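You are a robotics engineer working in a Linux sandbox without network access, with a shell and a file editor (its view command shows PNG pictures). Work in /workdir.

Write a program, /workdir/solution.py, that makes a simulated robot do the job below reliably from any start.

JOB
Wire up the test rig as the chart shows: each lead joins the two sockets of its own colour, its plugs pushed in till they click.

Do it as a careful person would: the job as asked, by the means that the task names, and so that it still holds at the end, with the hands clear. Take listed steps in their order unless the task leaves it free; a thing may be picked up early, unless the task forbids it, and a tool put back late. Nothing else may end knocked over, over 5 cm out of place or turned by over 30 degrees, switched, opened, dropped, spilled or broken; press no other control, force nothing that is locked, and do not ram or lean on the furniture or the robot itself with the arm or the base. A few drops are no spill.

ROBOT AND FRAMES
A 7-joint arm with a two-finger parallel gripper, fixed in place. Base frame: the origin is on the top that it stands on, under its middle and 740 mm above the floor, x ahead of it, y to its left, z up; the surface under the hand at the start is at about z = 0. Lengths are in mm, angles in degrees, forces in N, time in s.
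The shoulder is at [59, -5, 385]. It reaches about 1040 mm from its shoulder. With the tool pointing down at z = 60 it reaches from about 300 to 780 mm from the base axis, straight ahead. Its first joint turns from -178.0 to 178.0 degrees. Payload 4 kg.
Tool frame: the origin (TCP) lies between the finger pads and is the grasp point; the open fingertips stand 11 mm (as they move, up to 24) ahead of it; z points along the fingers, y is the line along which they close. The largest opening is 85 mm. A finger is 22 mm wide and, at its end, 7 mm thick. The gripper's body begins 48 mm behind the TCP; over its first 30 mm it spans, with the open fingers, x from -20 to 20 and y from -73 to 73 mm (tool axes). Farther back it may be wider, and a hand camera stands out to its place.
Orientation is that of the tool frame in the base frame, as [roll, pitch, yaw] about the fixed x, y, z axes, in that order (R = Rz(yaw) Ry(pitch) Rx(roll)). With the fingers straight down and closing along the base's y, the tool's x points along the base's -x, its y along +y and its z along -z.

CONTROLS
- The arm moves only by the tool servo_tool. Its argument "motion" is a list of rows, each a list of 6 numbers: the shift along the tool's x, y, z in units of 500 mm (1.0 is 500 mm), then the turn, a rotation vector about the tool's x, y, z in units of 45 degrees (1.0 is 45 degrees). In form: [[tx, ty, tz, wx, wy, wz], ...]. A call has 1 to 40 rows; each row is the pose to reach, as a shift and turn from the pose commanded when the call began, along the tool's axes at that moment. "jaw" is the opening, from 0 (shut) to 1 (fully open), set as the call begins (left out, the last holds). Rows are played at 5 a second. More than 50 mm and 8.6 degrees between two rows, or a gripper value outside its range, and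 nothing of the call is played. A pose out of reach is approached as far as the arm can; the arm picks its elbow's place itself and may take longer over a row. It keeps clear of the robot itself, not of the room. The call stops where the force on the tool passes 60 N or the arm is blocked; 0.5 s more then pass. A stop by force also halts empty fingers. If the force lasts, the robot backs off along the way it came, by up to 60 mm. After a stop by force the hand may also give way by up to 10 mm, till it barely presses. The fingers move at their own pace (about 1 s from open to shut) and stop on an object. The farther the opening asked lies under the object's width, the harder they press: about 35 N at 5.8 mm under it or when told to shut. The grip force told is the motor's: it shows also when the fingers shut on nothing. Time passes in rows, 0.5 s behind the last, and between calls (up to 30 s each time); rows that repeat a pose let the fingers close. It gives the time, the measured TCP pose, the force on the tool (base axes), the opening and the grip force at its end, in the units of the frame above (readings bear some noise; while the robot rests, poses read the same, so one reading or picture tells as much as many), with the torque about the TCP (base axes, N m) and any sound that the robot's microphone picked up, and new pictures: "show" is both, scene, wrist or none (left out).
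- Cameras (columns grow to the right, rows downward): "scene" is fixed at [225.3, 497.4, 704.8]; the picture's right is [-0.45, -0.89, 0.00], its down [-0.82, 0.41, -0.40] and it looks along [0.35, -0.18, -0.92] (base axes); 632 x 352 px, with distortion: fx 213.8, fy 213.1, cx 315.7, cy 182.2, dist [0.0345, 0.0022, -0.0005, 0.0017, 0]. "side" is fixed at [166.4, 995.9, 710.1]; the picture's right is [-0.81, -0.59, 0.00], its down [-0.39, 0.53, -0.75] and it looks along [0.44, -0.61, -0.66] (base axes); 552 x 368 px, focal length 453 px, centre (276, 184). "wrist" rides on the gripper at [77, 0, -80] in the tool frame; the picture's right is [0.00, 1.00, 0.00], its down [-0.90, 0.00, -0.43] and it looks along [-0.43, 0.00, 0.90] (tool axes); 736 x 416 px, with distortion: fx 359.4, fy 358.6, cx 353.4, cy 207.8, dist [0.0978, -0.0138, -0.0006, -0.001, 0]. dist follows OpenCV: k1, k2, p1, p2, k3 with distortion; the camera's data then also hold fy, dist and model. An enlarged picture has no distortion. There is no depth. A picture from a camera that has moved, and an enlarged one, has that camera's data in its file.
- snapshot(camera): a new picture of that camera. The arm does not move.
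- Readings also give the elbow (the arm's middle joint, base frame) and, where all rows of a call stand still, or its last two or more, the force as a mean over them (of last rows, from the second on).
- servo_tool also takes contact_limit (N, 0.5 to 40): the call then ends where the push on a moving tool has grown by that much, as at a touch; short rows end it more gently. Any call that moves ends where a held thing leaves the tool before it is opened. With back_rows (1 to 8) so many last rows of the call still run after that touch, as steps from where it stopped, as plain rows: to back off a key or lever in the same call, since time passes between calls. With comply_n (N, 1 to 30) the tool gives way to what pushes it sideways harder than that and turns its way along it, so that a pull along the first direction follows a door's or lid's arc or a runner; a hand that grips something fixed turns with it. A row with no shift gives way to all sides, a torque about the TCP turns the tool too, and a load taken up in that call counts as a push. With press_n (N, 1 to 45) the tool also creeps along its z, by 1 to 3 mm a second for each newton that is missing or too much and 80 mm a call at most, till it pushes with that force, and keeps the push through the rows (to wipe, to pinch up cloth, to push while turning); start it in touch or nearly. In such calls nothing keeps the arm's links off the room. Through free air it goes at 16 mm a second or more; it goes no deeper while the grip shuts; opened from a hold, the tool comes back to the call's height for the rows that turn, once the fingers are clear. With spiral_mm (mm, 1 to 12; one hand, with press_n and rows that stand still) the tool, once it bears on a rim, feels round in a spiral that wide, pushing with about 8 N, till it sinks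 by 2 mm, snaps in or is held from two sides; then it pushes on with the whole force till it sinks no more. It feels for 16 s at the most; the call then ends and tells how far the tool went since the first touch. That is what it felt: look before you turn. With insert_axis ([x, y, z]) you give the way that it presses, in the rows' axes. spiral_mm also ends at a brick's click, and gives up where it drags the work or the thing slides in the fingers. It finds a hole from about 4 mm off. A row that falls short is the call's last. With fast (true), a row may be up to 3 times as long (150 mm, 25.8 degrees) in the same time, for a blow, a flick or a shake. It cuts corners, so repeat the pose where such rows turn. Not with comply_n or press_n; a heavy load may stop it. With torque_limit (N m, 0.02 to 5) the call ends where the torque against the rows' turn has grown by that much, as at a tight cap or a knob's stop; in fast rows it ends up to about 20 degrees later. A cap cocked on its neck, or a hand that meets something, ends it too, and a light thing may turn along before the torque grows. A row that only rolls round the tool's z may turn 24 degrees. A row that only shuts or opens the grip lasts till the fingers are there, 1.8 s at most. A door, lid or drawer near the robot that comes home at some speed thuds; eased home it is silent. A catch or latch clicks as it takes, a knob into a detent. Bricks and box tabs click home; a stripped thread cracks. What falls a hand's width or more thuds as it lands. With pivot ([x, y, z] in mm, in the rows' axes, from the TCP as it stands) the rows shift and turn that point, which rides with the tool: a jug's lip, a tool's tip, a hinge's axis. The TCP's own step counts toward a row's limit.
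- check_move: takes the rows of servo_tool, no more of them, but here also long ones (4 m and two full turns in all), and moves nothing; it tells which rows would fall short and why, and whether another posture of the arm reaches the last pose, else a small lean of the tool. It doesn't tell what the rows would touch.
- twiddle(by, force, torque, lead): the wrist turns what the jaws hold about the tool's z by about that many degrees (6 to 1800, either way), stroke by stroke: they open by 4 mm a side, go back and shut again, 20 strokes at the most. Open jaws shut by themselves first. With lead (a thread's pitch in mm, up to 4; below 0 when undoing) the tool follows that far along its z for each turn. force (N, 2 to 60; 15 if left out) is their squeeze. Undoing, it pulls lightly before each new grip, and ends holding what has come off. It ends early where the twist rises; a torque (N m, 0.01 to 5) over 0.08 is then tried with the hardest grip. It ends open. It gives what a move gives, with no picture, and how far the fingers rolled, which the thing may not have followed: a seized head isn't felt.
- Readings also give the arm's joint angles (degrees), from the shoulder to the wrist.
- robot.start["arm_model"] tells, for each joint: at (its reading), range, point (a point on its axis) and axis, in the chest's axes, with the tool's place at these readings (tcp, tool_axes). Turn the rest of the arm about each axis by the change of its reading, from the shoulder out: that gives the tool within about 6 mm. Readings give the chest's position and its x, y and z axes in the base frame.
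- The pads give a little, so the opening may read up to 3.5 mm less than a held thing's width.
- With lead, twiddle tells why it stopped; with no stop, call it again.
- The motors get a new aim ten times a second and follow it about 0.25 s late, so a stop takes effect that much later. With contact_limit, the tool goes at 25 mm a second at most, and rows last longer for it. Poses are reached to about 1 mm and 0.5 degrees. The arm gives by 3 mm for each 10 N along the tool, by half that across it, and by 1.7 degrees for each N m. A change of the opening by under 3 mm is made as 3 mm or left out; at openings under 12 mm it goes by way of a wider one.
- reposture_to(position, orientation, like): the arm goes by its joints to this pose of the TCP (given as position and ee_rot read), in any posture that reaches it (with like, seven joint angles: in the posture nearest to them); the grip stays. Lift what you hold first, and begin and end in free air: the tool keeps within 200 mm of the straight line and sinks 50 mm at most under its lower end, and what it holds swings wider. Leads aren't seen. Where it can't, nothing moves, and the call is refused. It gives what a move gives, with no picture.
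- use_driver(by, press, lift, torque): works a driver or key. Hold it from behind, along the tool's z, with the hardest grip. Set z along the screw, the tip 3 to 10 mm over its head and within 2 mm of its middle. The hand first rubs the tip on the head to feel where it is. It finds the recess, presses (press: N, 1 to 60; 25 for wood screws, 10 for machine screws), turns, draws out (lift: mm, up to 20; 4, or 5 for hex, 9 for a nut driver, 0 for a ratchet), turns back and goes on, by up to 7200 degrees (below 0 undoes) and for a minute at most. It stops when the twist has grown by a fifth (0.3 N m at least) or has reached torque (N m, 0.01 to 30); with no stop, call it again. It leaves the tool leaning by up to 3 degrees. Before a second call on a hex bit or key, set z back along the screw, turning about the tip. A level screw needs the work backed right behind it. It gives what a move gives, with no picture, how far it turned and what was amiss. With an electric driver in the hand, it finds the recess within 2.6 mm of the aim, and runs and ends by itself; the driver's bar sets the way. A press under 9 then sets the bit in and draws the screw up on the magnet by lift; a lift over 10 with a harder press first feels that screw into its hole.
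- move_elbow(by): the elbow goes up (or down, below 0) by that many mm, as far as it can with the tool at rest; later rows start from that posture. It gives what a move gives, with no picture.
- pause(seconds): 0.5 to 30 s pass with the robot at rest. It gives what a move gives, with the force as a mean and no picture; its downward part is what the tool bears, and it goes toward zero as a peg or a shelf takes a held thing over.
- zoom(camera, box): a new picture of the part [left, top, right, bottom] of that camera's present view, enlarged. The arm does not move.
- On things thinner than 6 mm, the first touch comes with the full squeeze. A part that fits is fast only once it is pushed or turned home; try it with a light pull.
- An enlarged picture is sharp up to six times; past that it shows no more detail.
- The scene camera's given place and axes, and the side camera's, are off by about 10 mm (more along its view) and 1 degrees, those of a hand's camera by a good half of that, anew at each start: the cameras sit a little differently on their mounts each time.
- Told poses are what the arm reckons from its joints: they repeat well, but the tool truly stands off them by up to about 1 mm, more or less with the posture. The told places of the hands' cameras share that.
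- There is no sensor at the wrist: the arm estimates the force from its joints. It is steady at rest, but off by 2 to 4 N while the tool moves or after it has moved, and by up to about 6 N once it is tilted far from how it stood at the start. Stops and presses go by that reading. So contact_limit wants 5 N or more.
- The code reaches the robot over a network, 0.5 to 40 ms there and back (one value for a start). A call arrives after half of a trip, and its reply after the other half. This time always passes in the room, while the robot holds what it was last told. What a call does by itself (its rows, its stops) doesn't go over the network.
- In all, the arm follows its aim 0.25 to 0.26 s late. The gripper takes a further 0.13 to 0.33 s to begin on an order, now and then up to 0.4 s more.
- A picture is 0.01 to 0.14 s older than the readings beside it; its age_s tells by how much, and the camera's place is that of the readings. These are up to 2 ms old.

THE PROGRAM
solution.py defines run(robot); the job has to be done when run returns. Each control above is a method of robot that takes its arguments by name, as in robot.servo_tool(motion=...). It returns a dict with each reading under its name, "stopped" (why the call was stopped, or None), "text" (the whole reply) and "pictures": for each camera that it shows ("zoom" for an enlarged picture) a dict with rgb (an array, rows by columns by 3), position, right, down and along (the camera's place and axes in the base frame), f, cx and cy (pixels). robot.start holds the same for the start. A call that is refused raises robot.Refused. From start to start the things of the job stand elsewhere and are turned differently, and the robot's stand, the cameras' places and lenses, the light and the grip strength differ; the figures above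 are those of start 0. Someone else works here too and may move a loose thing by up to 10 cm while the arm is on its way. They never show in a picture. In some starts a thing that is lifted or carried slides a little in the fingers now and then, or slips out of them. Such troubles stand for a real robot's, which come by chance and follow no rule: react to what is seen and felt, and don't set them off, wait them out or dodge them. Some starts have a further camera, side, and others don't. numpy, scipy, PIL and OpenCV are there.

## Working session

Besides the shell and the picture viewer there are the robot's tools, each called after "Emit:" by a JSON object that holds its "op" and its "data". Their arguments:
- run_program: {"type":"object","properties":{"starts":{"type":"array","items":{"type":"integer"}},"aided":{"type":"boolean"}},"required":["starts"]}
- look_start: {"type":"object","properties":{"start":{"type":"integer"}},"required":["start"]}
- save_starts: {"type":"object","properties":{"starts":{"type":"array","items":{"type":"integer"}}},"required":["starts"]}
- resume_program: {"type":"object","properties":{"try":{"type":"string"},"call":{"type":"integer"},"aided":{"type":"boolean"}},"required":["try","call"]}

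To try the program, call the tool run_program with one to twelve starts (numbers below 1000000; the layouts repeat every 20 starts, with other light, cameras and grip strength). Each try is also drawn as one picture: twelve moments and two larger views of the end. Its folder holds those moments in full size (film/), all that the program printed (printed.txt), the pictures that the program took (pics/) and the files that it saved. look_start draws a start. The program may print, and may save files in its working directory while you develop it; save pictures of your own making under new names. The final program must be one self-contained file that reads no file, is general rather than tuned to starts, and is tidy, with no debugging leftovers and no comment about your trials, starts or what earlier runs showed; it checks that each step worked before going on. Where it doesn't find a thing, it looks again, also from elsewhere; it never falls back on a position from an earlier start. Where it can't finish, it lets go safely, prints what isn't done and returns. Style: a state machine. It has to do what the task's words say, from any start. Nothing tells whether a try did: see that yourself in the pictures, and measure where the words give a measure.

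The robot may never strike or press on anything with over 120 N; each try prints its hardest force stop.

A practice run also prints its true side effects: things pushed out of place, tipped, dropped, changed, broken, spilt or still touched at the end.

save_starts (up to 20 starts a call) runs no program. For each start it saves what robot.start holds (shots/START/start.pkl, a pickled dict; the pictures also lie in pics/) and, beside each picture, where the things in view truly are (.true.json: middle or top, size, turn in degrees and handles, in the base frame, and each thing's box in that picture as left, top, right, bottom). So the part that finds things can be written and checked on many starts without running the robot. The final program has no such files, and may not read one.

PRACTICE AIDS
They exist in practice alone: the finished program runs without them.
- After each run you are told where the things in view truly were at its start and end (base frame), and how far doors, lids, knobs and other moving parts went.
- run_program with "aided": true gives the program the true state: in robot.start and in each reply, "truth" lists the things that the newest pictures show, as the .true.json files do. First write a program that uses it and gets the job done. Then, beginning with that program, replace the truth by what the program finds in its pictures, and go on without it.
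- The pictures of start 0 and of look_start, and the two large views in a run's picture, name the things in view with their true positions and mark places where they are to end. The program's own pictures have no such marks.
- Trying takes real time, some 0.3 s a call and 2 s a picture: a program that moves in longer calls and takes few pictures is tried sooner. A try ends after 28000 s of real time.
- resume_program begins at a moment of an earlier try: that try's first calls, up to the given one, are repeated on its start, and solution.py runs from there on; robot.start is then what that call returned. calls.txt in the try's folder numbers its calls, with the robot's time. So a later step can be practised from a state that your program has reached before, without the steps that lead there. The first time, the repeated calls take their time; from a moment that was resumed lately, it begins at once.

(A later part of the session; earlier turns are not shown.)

View /workdir/dev/a.png

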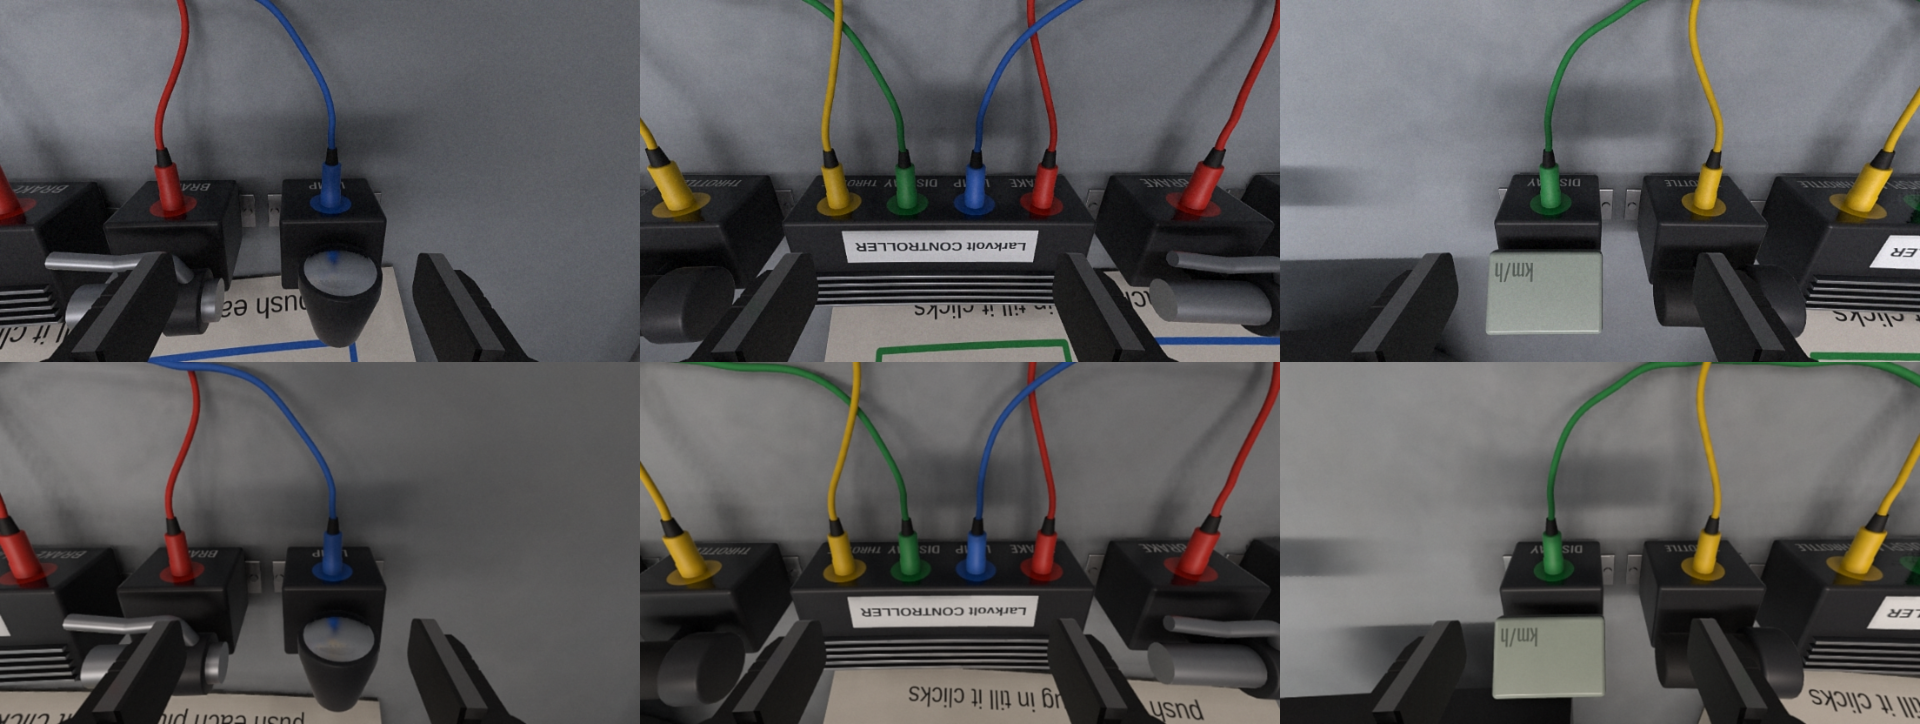

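Emit:
{"op": "run_program", "data": {"starts": [21020,22121,23222,24323,25424,26525,27626,28727,29828,30929]}}

```text
start 21020: the program ran to its end; ended at 532 s after 326 calls; force stops 0; side effects: none; picture: runs/045_start21020/film.png
truly, at the start (base frame, mm): blue lead middle [262.0, 544.0, 1.0]; blue plug middle [299.0, 446.0, 6.0], turned -178.0 degrees; blue plug middle [231.0, 443.0, 6.0], turned -178.0 degrees; red lead middle [523.0, 522.0, 3.0]; red plug middle [544.0, 420.0, 6.0], turned 172.0 degrees; red plug middle [476.0, 428.0, 6.0], turned 172.0 degrees; yellow lead middle [684.0, 564.0, -2.0]; yellow plug middle [702.0, 461.0, 6.0], turned 171.0 degrees; yellow plug middle [634.0, 471.0, 6.0], turned 171.0 degrees; green lead middle [455.0, 463.0, 3.0]; green plug middle [476.0, 360.0, 6.0], turned 172.0 degrees; green plug middle [408.0, 369.0, 6.0], turned 172.0 degrees; wiring chart middle [442.0, 40.0, 133.0], turned 162.0 degrees
truly, at the end (base frame, mm): blue lead middle [612.0, 396.0, 24.0]; blue plug middle [730.0, 313.0, 40.0], turned -179.0 degrees; blue plug middle [492.0, 313.0, 41.0], turned -180.0 degrees; red lead middle [583.0, 409.0, 17.0]; red plug middle [630.0, 313.0, 40.0], turned -180.0 degrees; red plug middle [536.0, 313.0, 40.0], turned -180.0 degrees; yellow lead middle [355.0, 410.0, 19.0]; yellow plug middle [404.0, 313.0, 40.0], turned -180.0 degrees; yellow plug middle [310.0, 313.0, 40.0], turned 180.0 degrees; green lead middle [328.0, 394.0, 16.0]; green plug middle [448.0, 313.0, 40.0], turned -180.0 degrees; green plug middle [210.0, 313.0, 40.0], turned 180.0 degrees; wiring chart middle [442.0, 40.0, 133.0], turned 162.0 degrees

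start 22121: the program ran to its end; ended at 685 s after 409 calls; force stops 0; side effects: none; picture: runs/045_start22121/film.png
truly, at the start (base frame, mm): blue lead middle [144.0, 453.0, 3.0]; blue plug middle [199.0, 364.0, 6.0], turned -167.0 degrees; blue plug middle [132.0, 349.0, 6.0], turned -167.0 degrees; red lead middle [447.0, 516.0, 4.0]; red plug middle [479.0, 411.0, 6.0], turned 178.0 degrees; red plug middle [401.0, 423.0, 9.0], turned 174.0 degrees; yellow lead middle [586.0, 439.0, 3.0]; yellow plug middle [586.0, 334.0, 6.0], turned 161.0 degrees; yellow plug middle [520.0, 356.0, 6.0], turned 161.0 degrees; green lead middle [354.0, 467.0, 3.0]; green plug middle [344.0, 362.0, 6.0], turned 155.0 degrees; green plug middle [281.0, 392.0, 6.0], turned 155.0 degrees; scrap tray middle [-310.0, 439.0, 15.0], turned 180.0 degrees
truly, at the end (base frame, mm): blue lead middle [507.0, 396.0, 24.0]; blue plug middle [630.0, 313.0, 40.0], turned -180.0 degrees; blue plug middle [392.0, 314.0, 41.0], turned -180.0 degrees; red lead middle [484.0, 409.0, 17.0]; red plug middle [530.0, 313.0, 40.0], turned -180.0 degrees; red plug middle [436.0, 313.0, 40.0], turned -180.0 degrees; yellow lead middle [258.0, 409.0, 19.0]; yellow plug middle [304.0, 313.0, 40.0], turned -180.0 degrees; yellow plug middle [210.0, 313.0, 40.0], turned -180.0 degrees; green lead middle [228.0, 394.0, 16.0]; green plug middle [348.0, 313.0, 40.0], turned -180.0 degrees; green plug middle [110.0, 313.0, 40.0], turned 180.0 degrees; wiring chart middle [472.0, 41.0, 133.0], turned -160.0 degrees

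start 23222: the program ran to its end; ended at 587 s after 361 calls; force stops 0; side effects: none; picture: runs/045_start23222/film.png
truly, at the start (base frame, mm): blue lead middle [281.0, 507.0, 4.0]; blue plug middle [292.0, 402.0, 7.0], turned 167.0 degrees; blue plug middle [223.0, 419.0, 6.0], turned 165.0 degrees; red lead middle [520.0, 471.0, 3.0]; red plug middle [560.0, 374.0, 6.0], turned -177.0 degrees; red plug middle [491.0, 370.0, 6.0], turned -177.0 degrees; yellow lead middle [685.0, 510.0, 3.0]; yellow plug middle [705.0, 407.0, 6.0], turned 171.0 degrees; yellow plug middle [636.0, 417.0, 6.0], turned 172.0 degrees; green lead middle [362.0, 449.0, 3.0]; green plug middle [399.0, 350.0, 6.0], turned -179.0 degrees; green plug middle [329.0, 348.0, 6.0], turned -179.0 degrees; wiring chart middle [386.0, 54.0, 133.0], turned -167.0 degrees
truly, at the end (base frame, mm): blue lead middle [606.0, 396.0, 23.0]; blue plug middle [730.0, 313.0, 40.0], turned -179.0 degrees; blue plug middle [492.0, 313.0, 40.0], turned 180.0 degrees; red lead middle [585.0, 409.0, 17.0]; red plug middle [630.0, 313.0, 40.0], turned -180.0 degrees; red plug middle [536.0, 313.0, 40.0], turned -180.0 degrees; yellow lead middle [356.0, 410.0, 19.0]; yellow plug middle [404.0, 313.0, 41.0], turned -180.0 degrees; yellow plug middle [310.0, 313.0, 40.0], turned 180.0 degrees; green lead middle [328.0, 394.0, 16.0]; green plug middle [448.0, 313.0, 40.0], turned -179.0 degrees; green plug middle [210.0, 313.0, 40.0], turned 180.0 degrees

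start 24323: the program ran to its end; ended at 585 s after 366 calls; force stops 0; side effects: none; picture: runs/045_start24323/film.png
truly, at the start (base frame, mm): blue lead middle [253.0, 473.0, 3.0]; blue plug middle [279.0, 371.0, 6.0], turned 175.0 degrees; blue plug middle [210.0, 377.0, 6.0], turned 175.0 degrees; red lead middle [535.0, 460.0, 3.0]; red plug middle [542.0, 363.0, 6.0], turned 179.0 degrees; red plug middle [472.0, 364.0, 6.0], turned 179.0 degrees; yellow lead middle [726.0, 539.0, 1.0]; yellow plug middle [736.0, 435.0, 6.0], turned 166.0 degrees; yellow plug middle [669.0, 451.0, 6.0], turned 166.0 degrees; green lead middle [446.0, 529.0, 2.0]; green plug middle [474.0, 428.0, 6.0], turned 176.0 degrees; green plug middle [405.0, 433.0, 6.0], turned 176.0 degrees; wiring chart middle [409.0, 32.0, 133.0], turned 170.0 degrees
truly, at the end (base frame, mm): blue lead middle [611.0, 396.0, 25.0]; blue plug middle [730.0, 313.0, 40.0], turned -179.0 degrees; blue plug middle [492.0, 314.0, 41.0], turned -180.0 degrees; red lead middle [607.0, 407.0, 19.0]; red plug middle [630.0, 313.0, 40.0], turned -179.0 degrees; red plug middle [536.0, 313.0, 40.0], turned -180.0 degrees; yellow lead middle [355.0, 410.0, 20.0]; yellow plug middle [404.0, 313.0, 40.0], turned -180.0 degrees; yellow plug middle [310.0, 313.0, 41.0], turned -179.0 degrees; green lead middle [328.0, 394.0, 16.0]; green plug middle [448.0, 313.0, 40.0], turned -180.0 degrees; green plug middle [210.0, 313.0, 40.0], turned 180.0 degrees; wiring chart middle [409.0, 32.0, 133.0], turned 170.0 degrees

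start 25424: the program ran to its end; ended at 576 s after 337 calls; force stops 0; side effects: none; picture: runs/045_start25424/film.png
truly, at the start (base frame, mm): blue lead middle [187.0, 476.0, 3.0]; blue plug middle [161.0, 374.0, 6.0], turned 147.0 degrees; blue plug middle [103.0, 412.0, 6.0], turned 147.0 degrees; red lead middle [486.0, 492.0, 3.0]; red plug middle [485.0, 384.0, 6.0], turned 157.0 degrees; red plug middle [422.0, 411.0, 6.0], turned 157.0 degrees; yellow lead middle [609.0, 520.0, 2.0]; yellow plug middle [597.0, 416.0, 6.0], turned 154.0 degrees; yellow plug middle [534.0, 446.0, 6.0], turned 154.0 degrees; green lead middle [315.0, 462.0, 3.0]; green plug middle [353.0, 364.0, 6.0], turned -178.0 degrees; green plug middle [283.0, 362.0, 6.0], turned -178.0 degrees
truly, at the end (base frame, mm): blue lead middle [510.0, 397.0, 23.0]; blue plug middle [630.0, 313.0, 40.0], turned -179.0 degrees; blue plug middle [392.0, 313.0, 40.0], turned 180.0 degrees; red lead middle [478.0, 409.0, 17.0]; red plug middle [530.0, 313.0, 40.0], turned -180.0 degrees; red plug middle [436.0, 313.0, 40.0], turned 180.0 degrees; yellow lead middle [257.0, 410.0, 19.0]; yellow plug middle [304.0, 313.0, 40.0], turned -180.0 degrees; yellow plug middle [210.0, 313.0, 40.0], turned 180.0 degrees; green lead middle [229.0, 394.0, 16.0]; green plug middle [348.0, 313.0, 40.0], turned -179.0 degrees; green plug middle [110.0, 313.0, 40.0], turned 180.0 degrees; wiring chart middle [369.0, 96.0, 133.0], turned -180.0 degrees

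start 26525: the program ran to its end; ended at 555 s after 326 calls; force stops 0; side effects: none; picture: runs/045_start26525/film.png
truly, at the start (base frame, mm): blue lead middle [117.0, 502.0, 3.0]; blue plug middle [162.0, 408.0, 6.0], turned -174.0 degrees; blue plug middle [93.0, 400.0, 6.0], turned -174.0 degrees; red lead middle [433.0, 509.0, 3.0]; red plug middle [454.0, 406.0, 6.0], turned 172.0 degrees; red plug middle [386.0, 415.0, 6.0], turned 172.0 degrees; yellow lead middle [585.0, 492.0, 3.0]; yellow plug middle [626.0, 395.0, 6.0], turned -176.0 degrees; yellow plug middle [557.0, 391.0, 6.0], turned -176.0 degrees; green lead middle [248.0, 447.0, 3.0]; green plug middle [282.0, 347.0, 6.0], turned 179.0 degrees; green plug middle [212.0, 348.0, 6.0], turned 179.0 degrees; wiring chart middle [403.0, 61.0, 133.0], turned -177.0 degrees
truly, at the end (base frame, mm): blue lead middle [508.0, 396.0, 23.0]; blue plug middle [630.0, 313.0, 40.0], turned -179.0 degrees; blue plug middle [392.0, 313.0, 40.0], turned 180.0 degrees; red lead middle [481.0, 409.0, 17.0]; red plug middle [530.0, 313.0, 40.0], turned -180.0 degrees; red plug middle [436.0, 313.0, 40.0], turned -180.0 degrees; yellow lead middle [258.0, 410.0, 19.0]; yellow plug middle [304.0, 313.0, 40.0], turned -180.0 degrees; yellow plug middle [210.0, 313.0, 40.0], turned -180.0 degrees; green lead middle [228.0, 394.0, 16.0]; green plug middle [348.0, 313.0, 40.0], turned -180.0 degrees; green plug middle [110.0, 313.0, 40.0], turned 180.0 degrees; wiring chart middle [403.0, 61.0, 133.0], turned -177.0 degrees

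start 27626: the program ran to its end; ended at 666 s after 405 calls; force stops 0; side effects: none; picture: runs/045_start27626/film.png
truly, at the start (base frame, mm): blue lead middle [209.0, 514.0, 2.0]; blue plug middle [246.0, 416.0, 6.0], turned -178.0 degrees; blue plug middle [177.0, 414.0, 6.0], turned -178.0 degrees; red lead middle [492.0, 482.0, 3.0]; red plug middle [540.0, 387.0, 6.0], turned -172.0 degrees; red plug middle [471.0, 380.0, 6.0], turned -172.0 degrees; yellow lead middle [740.0, 454.0, 3.0]; yellow plug middle [746.0, 350.0, 6.0], turned 164.0 degrees; yellow plug middle [679.0, 369.0, 6.0], turned 164.0 degrees; green lead middle [392.0, 500.0, 4.0]; green plug middle [416.0, 400.0, 6.0], turned 179.0 degrees; green plug middle [360.0, 401.0, 6.0], turned 178.0 degrees; wiring chart middle [346.0, 71.0, 133.0], turned 172.0 degrees
truly, at the end (base frame, mm): blue lead middle [607.0, 396.0, 23.0]; blue plug middle [730.0, 313.0, 40.0], turned -179.0 degrees; blue plug middle [492.0, 313.0, 40.0], turned 180.0 degrees; red lead middle [585.0, 409.0, 17.0]; red plug middle [630.0, 313.0, 40.0], turned -180.0 degrees; red plug middle [536.0, 313.0, 40.0], turned -180.0 degrees; yellow lead middle [355.0, 410.0, 19.0]; yellow plug middle [404.0, 313.0, 40.0], turned -180.0 degrees; yellow plug middle [310.0, 313.0, 40.0], turned 180.0 degrees; green lead middle [327.0, 394.0, 17.0]; green plug middle [448.0, 313.0, 41.0], turned -179.0 degrees; green plug middle [210.0, 313.0, 40.0], turned 180.0 degrees

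start 28727: the program ran to its end; ended at 630 s after 367 calls; force stops 0; side effects: none; picture: runs/045_start28727/film.png
truly, at the start (base frame, mm): blue lead middle [229.0, 557.0, -1.0]; blue plug middle [280.0, 459.0, 6.0], turned -169.0 degrees; blue plug middle [198.0, 458.0, 7.0], turned -177.0 degrees; red lead middle [416.0, 492.0, 3.0]; red plug middle [431.0, 390.0, 6.0], turned 166.0 degrees; red plug middle [362.0, 400.0, 6.0], turned 171.0 degrees; yellow lead middle [527.0, 502.0, 4.0]; yellow plug middle [597.0, 428.0, 6.0], turned -153.0 degrees; yellow plug middle [550.0, 402.0, 6.0], turned -150.0 degrees; green lead middle [205.0, 446.0, 3.0]; green plug middle [258.0, 355.0, 6.0], turned -169.0 degrees; green plug middle [190.0, 342.0, 6.0], turned -169.0 degrees; wiring chart middle [457.0, 49.0, 133.0], turned -174.0 degrees
truly, at the end (base frame, mm): blue lead middle [503.0, 397.0, 22.0]; blue plug middle [630.0, 313.0, 40.0], turned -179.0 degrees; blue plug middle [392.0, 313.0, 40.0], turned 180.0 degrees; red lead middle [498.0, 404.0, 19.0]; red plug middle [530.0, 313.0, 40.0], turned -180.0 degrees; red plug middle [436.0, 313.0, 40.0], turned -180.0 degrees; yellow lead middle [250.0, 409.0, 19.0]; yellow plug middle [304.0, 313.0, 40.0], turned 180.0 degrees; yellow plug middle [210.0, 313.0, 40.0], turned 180.0 degrees; green lead middle [229.0, 393.0, 15.0]; green plug middle [348.0, 313.0, 40.0], turned -180.0 degrees; green plug middle [110.0, 313.0, 40.0], turned 180.0 degrees; wiring chart middle [457.0, 49.0, 133.0], turned -174.0 degrees

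start 29828: the program ran to its end; ended at 592 s after 349 calls; force stops 0; side effects: none; picture: runs/045_start29828/film.png
truly, at the start (base frame, mm): blue lead middle [234.0, 449.0, 3.0]; blue plug middle [304.0, 371.0, 6.0], turned -157.0 degrees; blue plug middle [240.0, 344.0, 6.0], turned -157.0 degrees; red lead middle [541.0, 450.0, 3.0]; red plug middle [584.0, 354.0, 6.0], turned -175.0 degrees; red plug middle [516.0, 349.0, 6.0], turned -176.0 degrees; yellow lead middle [632.0, 486.0, 4.0]; yellow plug middle [690.0, 397.0, 6.0], turned -163.0 degrees; yellow plug middle [623.0, 382.0, 7.0], turned -168.0 degrees; green lead middle [413.0, 468.0, 3.0]; green plug middle [426.0, 363.0, 6.0], turned 168.0 degrees; green plug middle [358.0, 378.0, 6.0], turned 168.0 degrees
truly, at the end (base frame, mm): blue lead middle [607.0, 396.0, 23.0]; blue plug middle [730.0, 313.0, 40.0], turned -179.0 degrees; blue plug middle [492.0, 313.0, 40.0], turned 180.0 degrees; red lead middle [587.0, 409.0, 16.0]; red plug middle [630.0, 313.0, 40.0], turned -180.0 degrees; red plug middle [536.0, 313.0, 40.0], turned -180.0 degrees; yellow lead middle [352.0, 410.0, 19.0]; yellow plug middle [404.0, 313.0, 40.0], turned -180.0 degrees; yellow plug middle [310.0, 313.0, 40.0], turned -180.0 degrees; green lead middle [328.0, 394.0, 16.0]; green plug middle [448.0, 313.0, 40.0], turned -180.0 degrees; green plug middle [210.0, 313.0, 40.0], turned 180.0 degrees; wiring chart middle [405.0, 38.0, 133.0], turned -174.0 degrees

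start 30929: the program ran to its end; ended at 558 s after 326 calls; force stops 0; side effects: none; picture: runs/045_start30929/film.png
truly, at the start (base frame, mm): blue lead middle [237.0, 518.0, 2.0]; blue plug middle [254.0, 414.0, 6.0], turned 171.0 degrees; blue plug middle [186.0, 425.0, 6.0], turned 171.0 degrees; red lead middle [472.0, 506.0, 4.0]; red plug middle [537.0, 417.0, 6.0], turned -164.0 degrees; red plug middle [466.0, 406.0, 6.0], turned -160.0 degrees; yellow lead middle [706.0, 455.0, 3.0]; yellow plug middle [712.0, 351.0, 6.0], turned 164.0 degrees; yellow plug middle [645.0, 369.0, 6.0], turned 164.0 degrees; green lead middle [377.0, 450.0, 4.0]; green plug middle [382.0, 343.0, 6.0], turned 168.0 degrees; green plug middle [321.0, 364.0, 6.0], turned 165.0 degrees; wiring chart middle [405.0, 13.0, 133.0], turned 168.0 degrees
truly, at the end (base frame, mm): blue lead middle [607.0, 396.0, 22.0]; blue plug middle [730.0, 313.0, 40.0], turned -180.0 degrees; blue plug middle [492.0, 313.0, 40.0], turned 180.0 degrees; red lead middle [583.0, 409.0, 16.0]; red plug middle [630.0, 313.0, 40.0], turned -180.0 degrees; red plug middle [536.0, 313.0, 40.0], turned -180.0 degrees; yellow lead middle [355.0, 410.0, 19.0]; yellow plug middle [404.0, 313.0, 40.0], turned -180.0 degrees; yellow plug middle [310.0, 313.0, 40.0], turned 180.0 degrees; green lead middle [330.0, 394.0, 16.0]; green plug middle [448.0, 313.0, 40.0], turned -179.0 degrees; green plug middle [210.0, 313.0, 40.0], turned 180.0 degrees
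```

```bash
cd /workdir; md5sum solution.py runs/045_start30929/solution.py runs/044_start11010/solution.py; cat runs/04[45]_*/printed.txt | wc -c; python3 - <<'E'
import glob,re,cv2,numpy as np
for d in sorted(glob.glob('runs/04[45]_*')):
    s=''.join({'servo_tool':'m','snapshot':'s','zoom':'z'}[l.split()[3]] for l in open(d+'/calls.txt') if len(l.split())>3)
    s=re.sub('z{9,}','',s)
    pairs=len(re.findall('zmmz',s)); singles=s.count('z')-2*pairs
    chains=[len(re.findall('s',c)) for c in re.findall(r'(?:m{1,3}s)+',s)]
    print(d[5:],'aligned',pairs,'re-grips after inspection',singles,'calls',len(s))
ims=[]
for s in (22121,24323):
    f=sorted(glob.glob(f'runs/045_start{s}/pics/*_wrist.png'))[-3]
    ims.append(cv2.resize(cv2.imread(f)[110:310,200:540],None,fx=2.6,fy=2.6,interpolation=cv2.INTER_CUBIC))
cv2.imwrite('dev/a.png',np.hstack(ims))
E
grep -E "heard snap" runs/042_start30/log.txt | cut -c1-140
```

```text
7abaaaf73d511df3cc145c8b9896291d  solution.py
7abaaaf73d511df3cc145c8b9896291d  runs/045_start30929/solution.py
7abaaaf73d511df3cc145c8b9896291d  runs/044_start11010/solution.py
0
044_start11010 aligned 8 re-grips after inspection 1 calls 356
044_start12111 aligned 8 re-grips after inspection 0 calls 330
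044_start13212 aligned 8 re-grips after inspection 0 calls 330
044_start14313 aligned 9 re-grips after inspection 0 calls 375
044_start15414 aligned 8 re-grips after inspection 8 calls 389
044_start16515 aligned 8 re-grips after inspection 3 calls 384
044_start17616 aligned 8 re-grips after inspection 0 calls 327
044_start18717 aligned 8 re-grips after inspection 0 calls 326
044_start19818 aligned 8 re-grips after inspection 0 calls 324
044_start20919 aligned 8 re-grips after inspection 1 calls 355
045_start21020 aligned 8 re-grips after inspection 0 calls 326
045_start22121 aligned 8 re-grips after inspection 2 calls 409
045_start23222 aligned 8 re-grips after inspection 0 calls 361
045_start24323 aligned 8 re-grips after inspection 6 calls 366
045_start25424 aligned 8 re-grips after inspection 0 calls 337
045_start26525 aligned 8 re-grips after inspection 0 calls 326
045_start27626 aligned 8 re-grips after inspection 3 calls 405
045_start28727 aligned 8 re-grips after inspection 6 calls 367
045_start29828 aligned 8 re-grips after inspection 0 calls 349
045_start30929 aligned 8 re-grips after inspection 0 calls 326
     call 66 stop: stopped in row 17: LIMIT | heard snap F[0.1, 1.9, 0.6] w12.3 at [-259.3   18.6   59.8]
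     call 98 stop: stopped in row 17: LIMIT | heard snap F[-1.1, 2.2, -0.6] w12.3 at [-21.8  19.1  59.3]
     call 135 stop: stopped in row 19: LIMIT | heard snap F[0.9, 2.0, -0.1] w12.3 at [160.   18.8  59.2]
     call 167 stop: stopped in row 18: LIMIT | heard snap F[0.3, 2.6, 0.7] w12.3 at [66.2 17.6 59.7]
     call 204 stop: stopped in row 20: LIMIT | heard snap F[-1.5, 2.1, 0.8] w12.3 at [257.3  20.3  58.6]
     call 236 stop: stopped in row 16: LIMIT | heard snap F[-0.2, -0.8, 1.5] w12.3 at [22.2 18.1 60.1]
     call 302 stop: stopped in row 17: LIMIT | heard snap F[1.6, 2.6, 1.5] w12.3 at [-159.6   19.2   60.6]
     call 334 stop: stopped in row 19: LIMIT | heard snap F[0.4, 0.8, 1.2] w12.3 at [-66.   21.1  58.8]
```

View /workdir/dev/a.png

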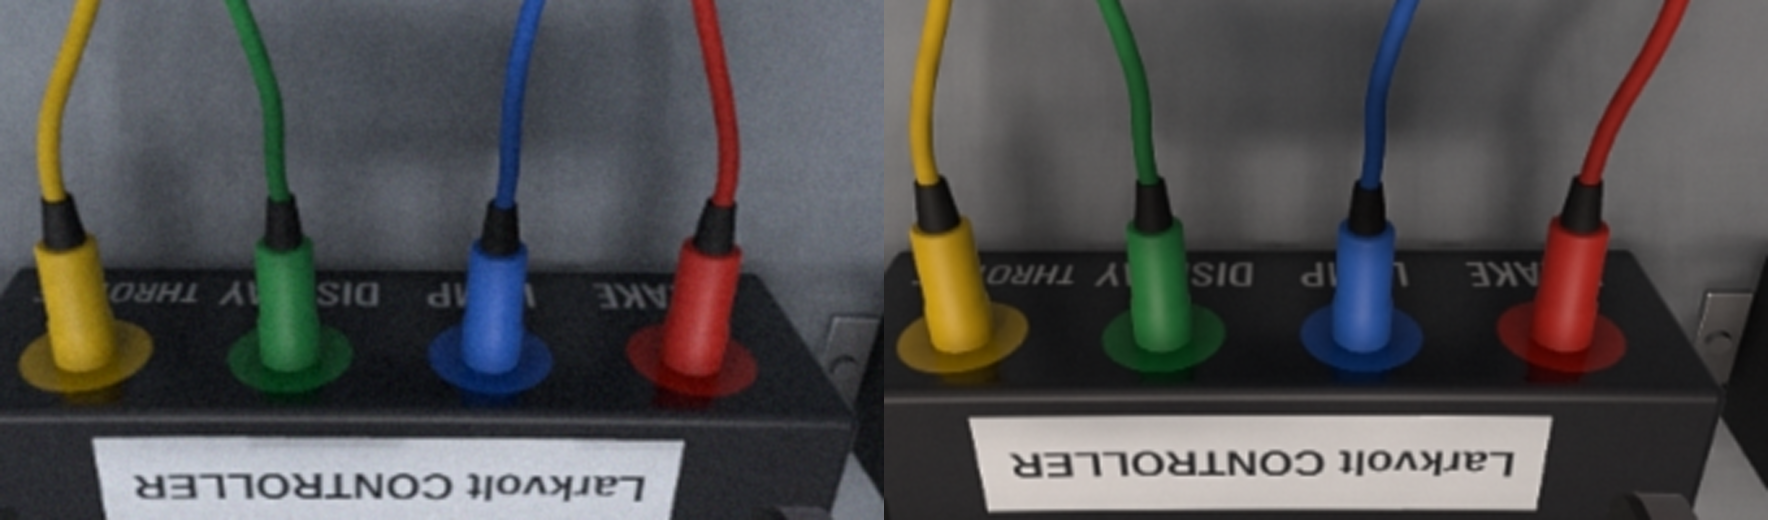

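View /workdir/runs/045_start22121/film.png

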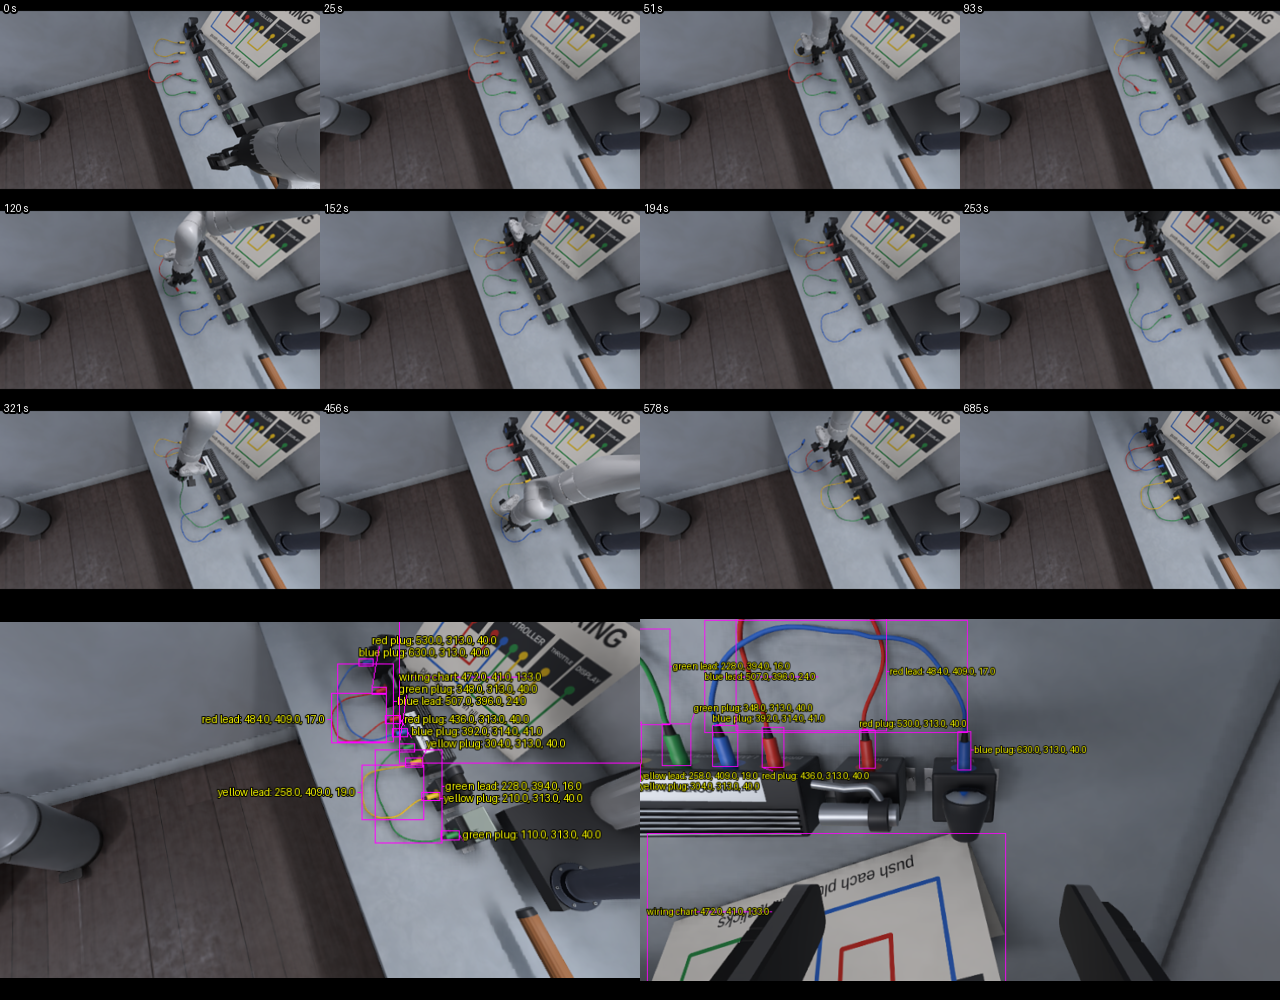

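```bash
cd /workdir; python3 - <<'E'
import glob,re
n=0
for d in sorted(glob.glob('runs/04[45]_*')):
    s=''.join({'servo_tool':'m','snapshot':'s','zoom':'z'}[l.split()[3]] for l in open(d+'/calls.txt') if len(l.split())>3)[40:]
    pairs=len(re.findall('zmmz',s)); singles=s.count('z')-2*pairs
    if pairs>8 or singles: n+=1; print(d[5:],'extra insertions',pairs-8,'re-grips',singles)
print(n)
E
python3 -c "import ast;ast.parse(open('solution.py').read())"; md5sum solution.py; grep -n -i -E "debug|trial|start ?[0-9]|TODO" solution.py
```

```text
044_start11010 extra insertions 0 re-grips 1
044_start14313 extra insertions 1 re-grips 0
044_start15414 extra insertions 0 re-grips 2
044_start16515 extra insertions 0 re-grips 1
044_start20919 extra insertions 0 re-grips 1
045_start22121 extra insertions 0 re-grips 2
045_start24323 extra insertions 0 re-grips 1
045_start27626 extra insertions 0 re-grips 3
8
7abaaaf73d511df3cc145c8b9896291d  solution.py
```

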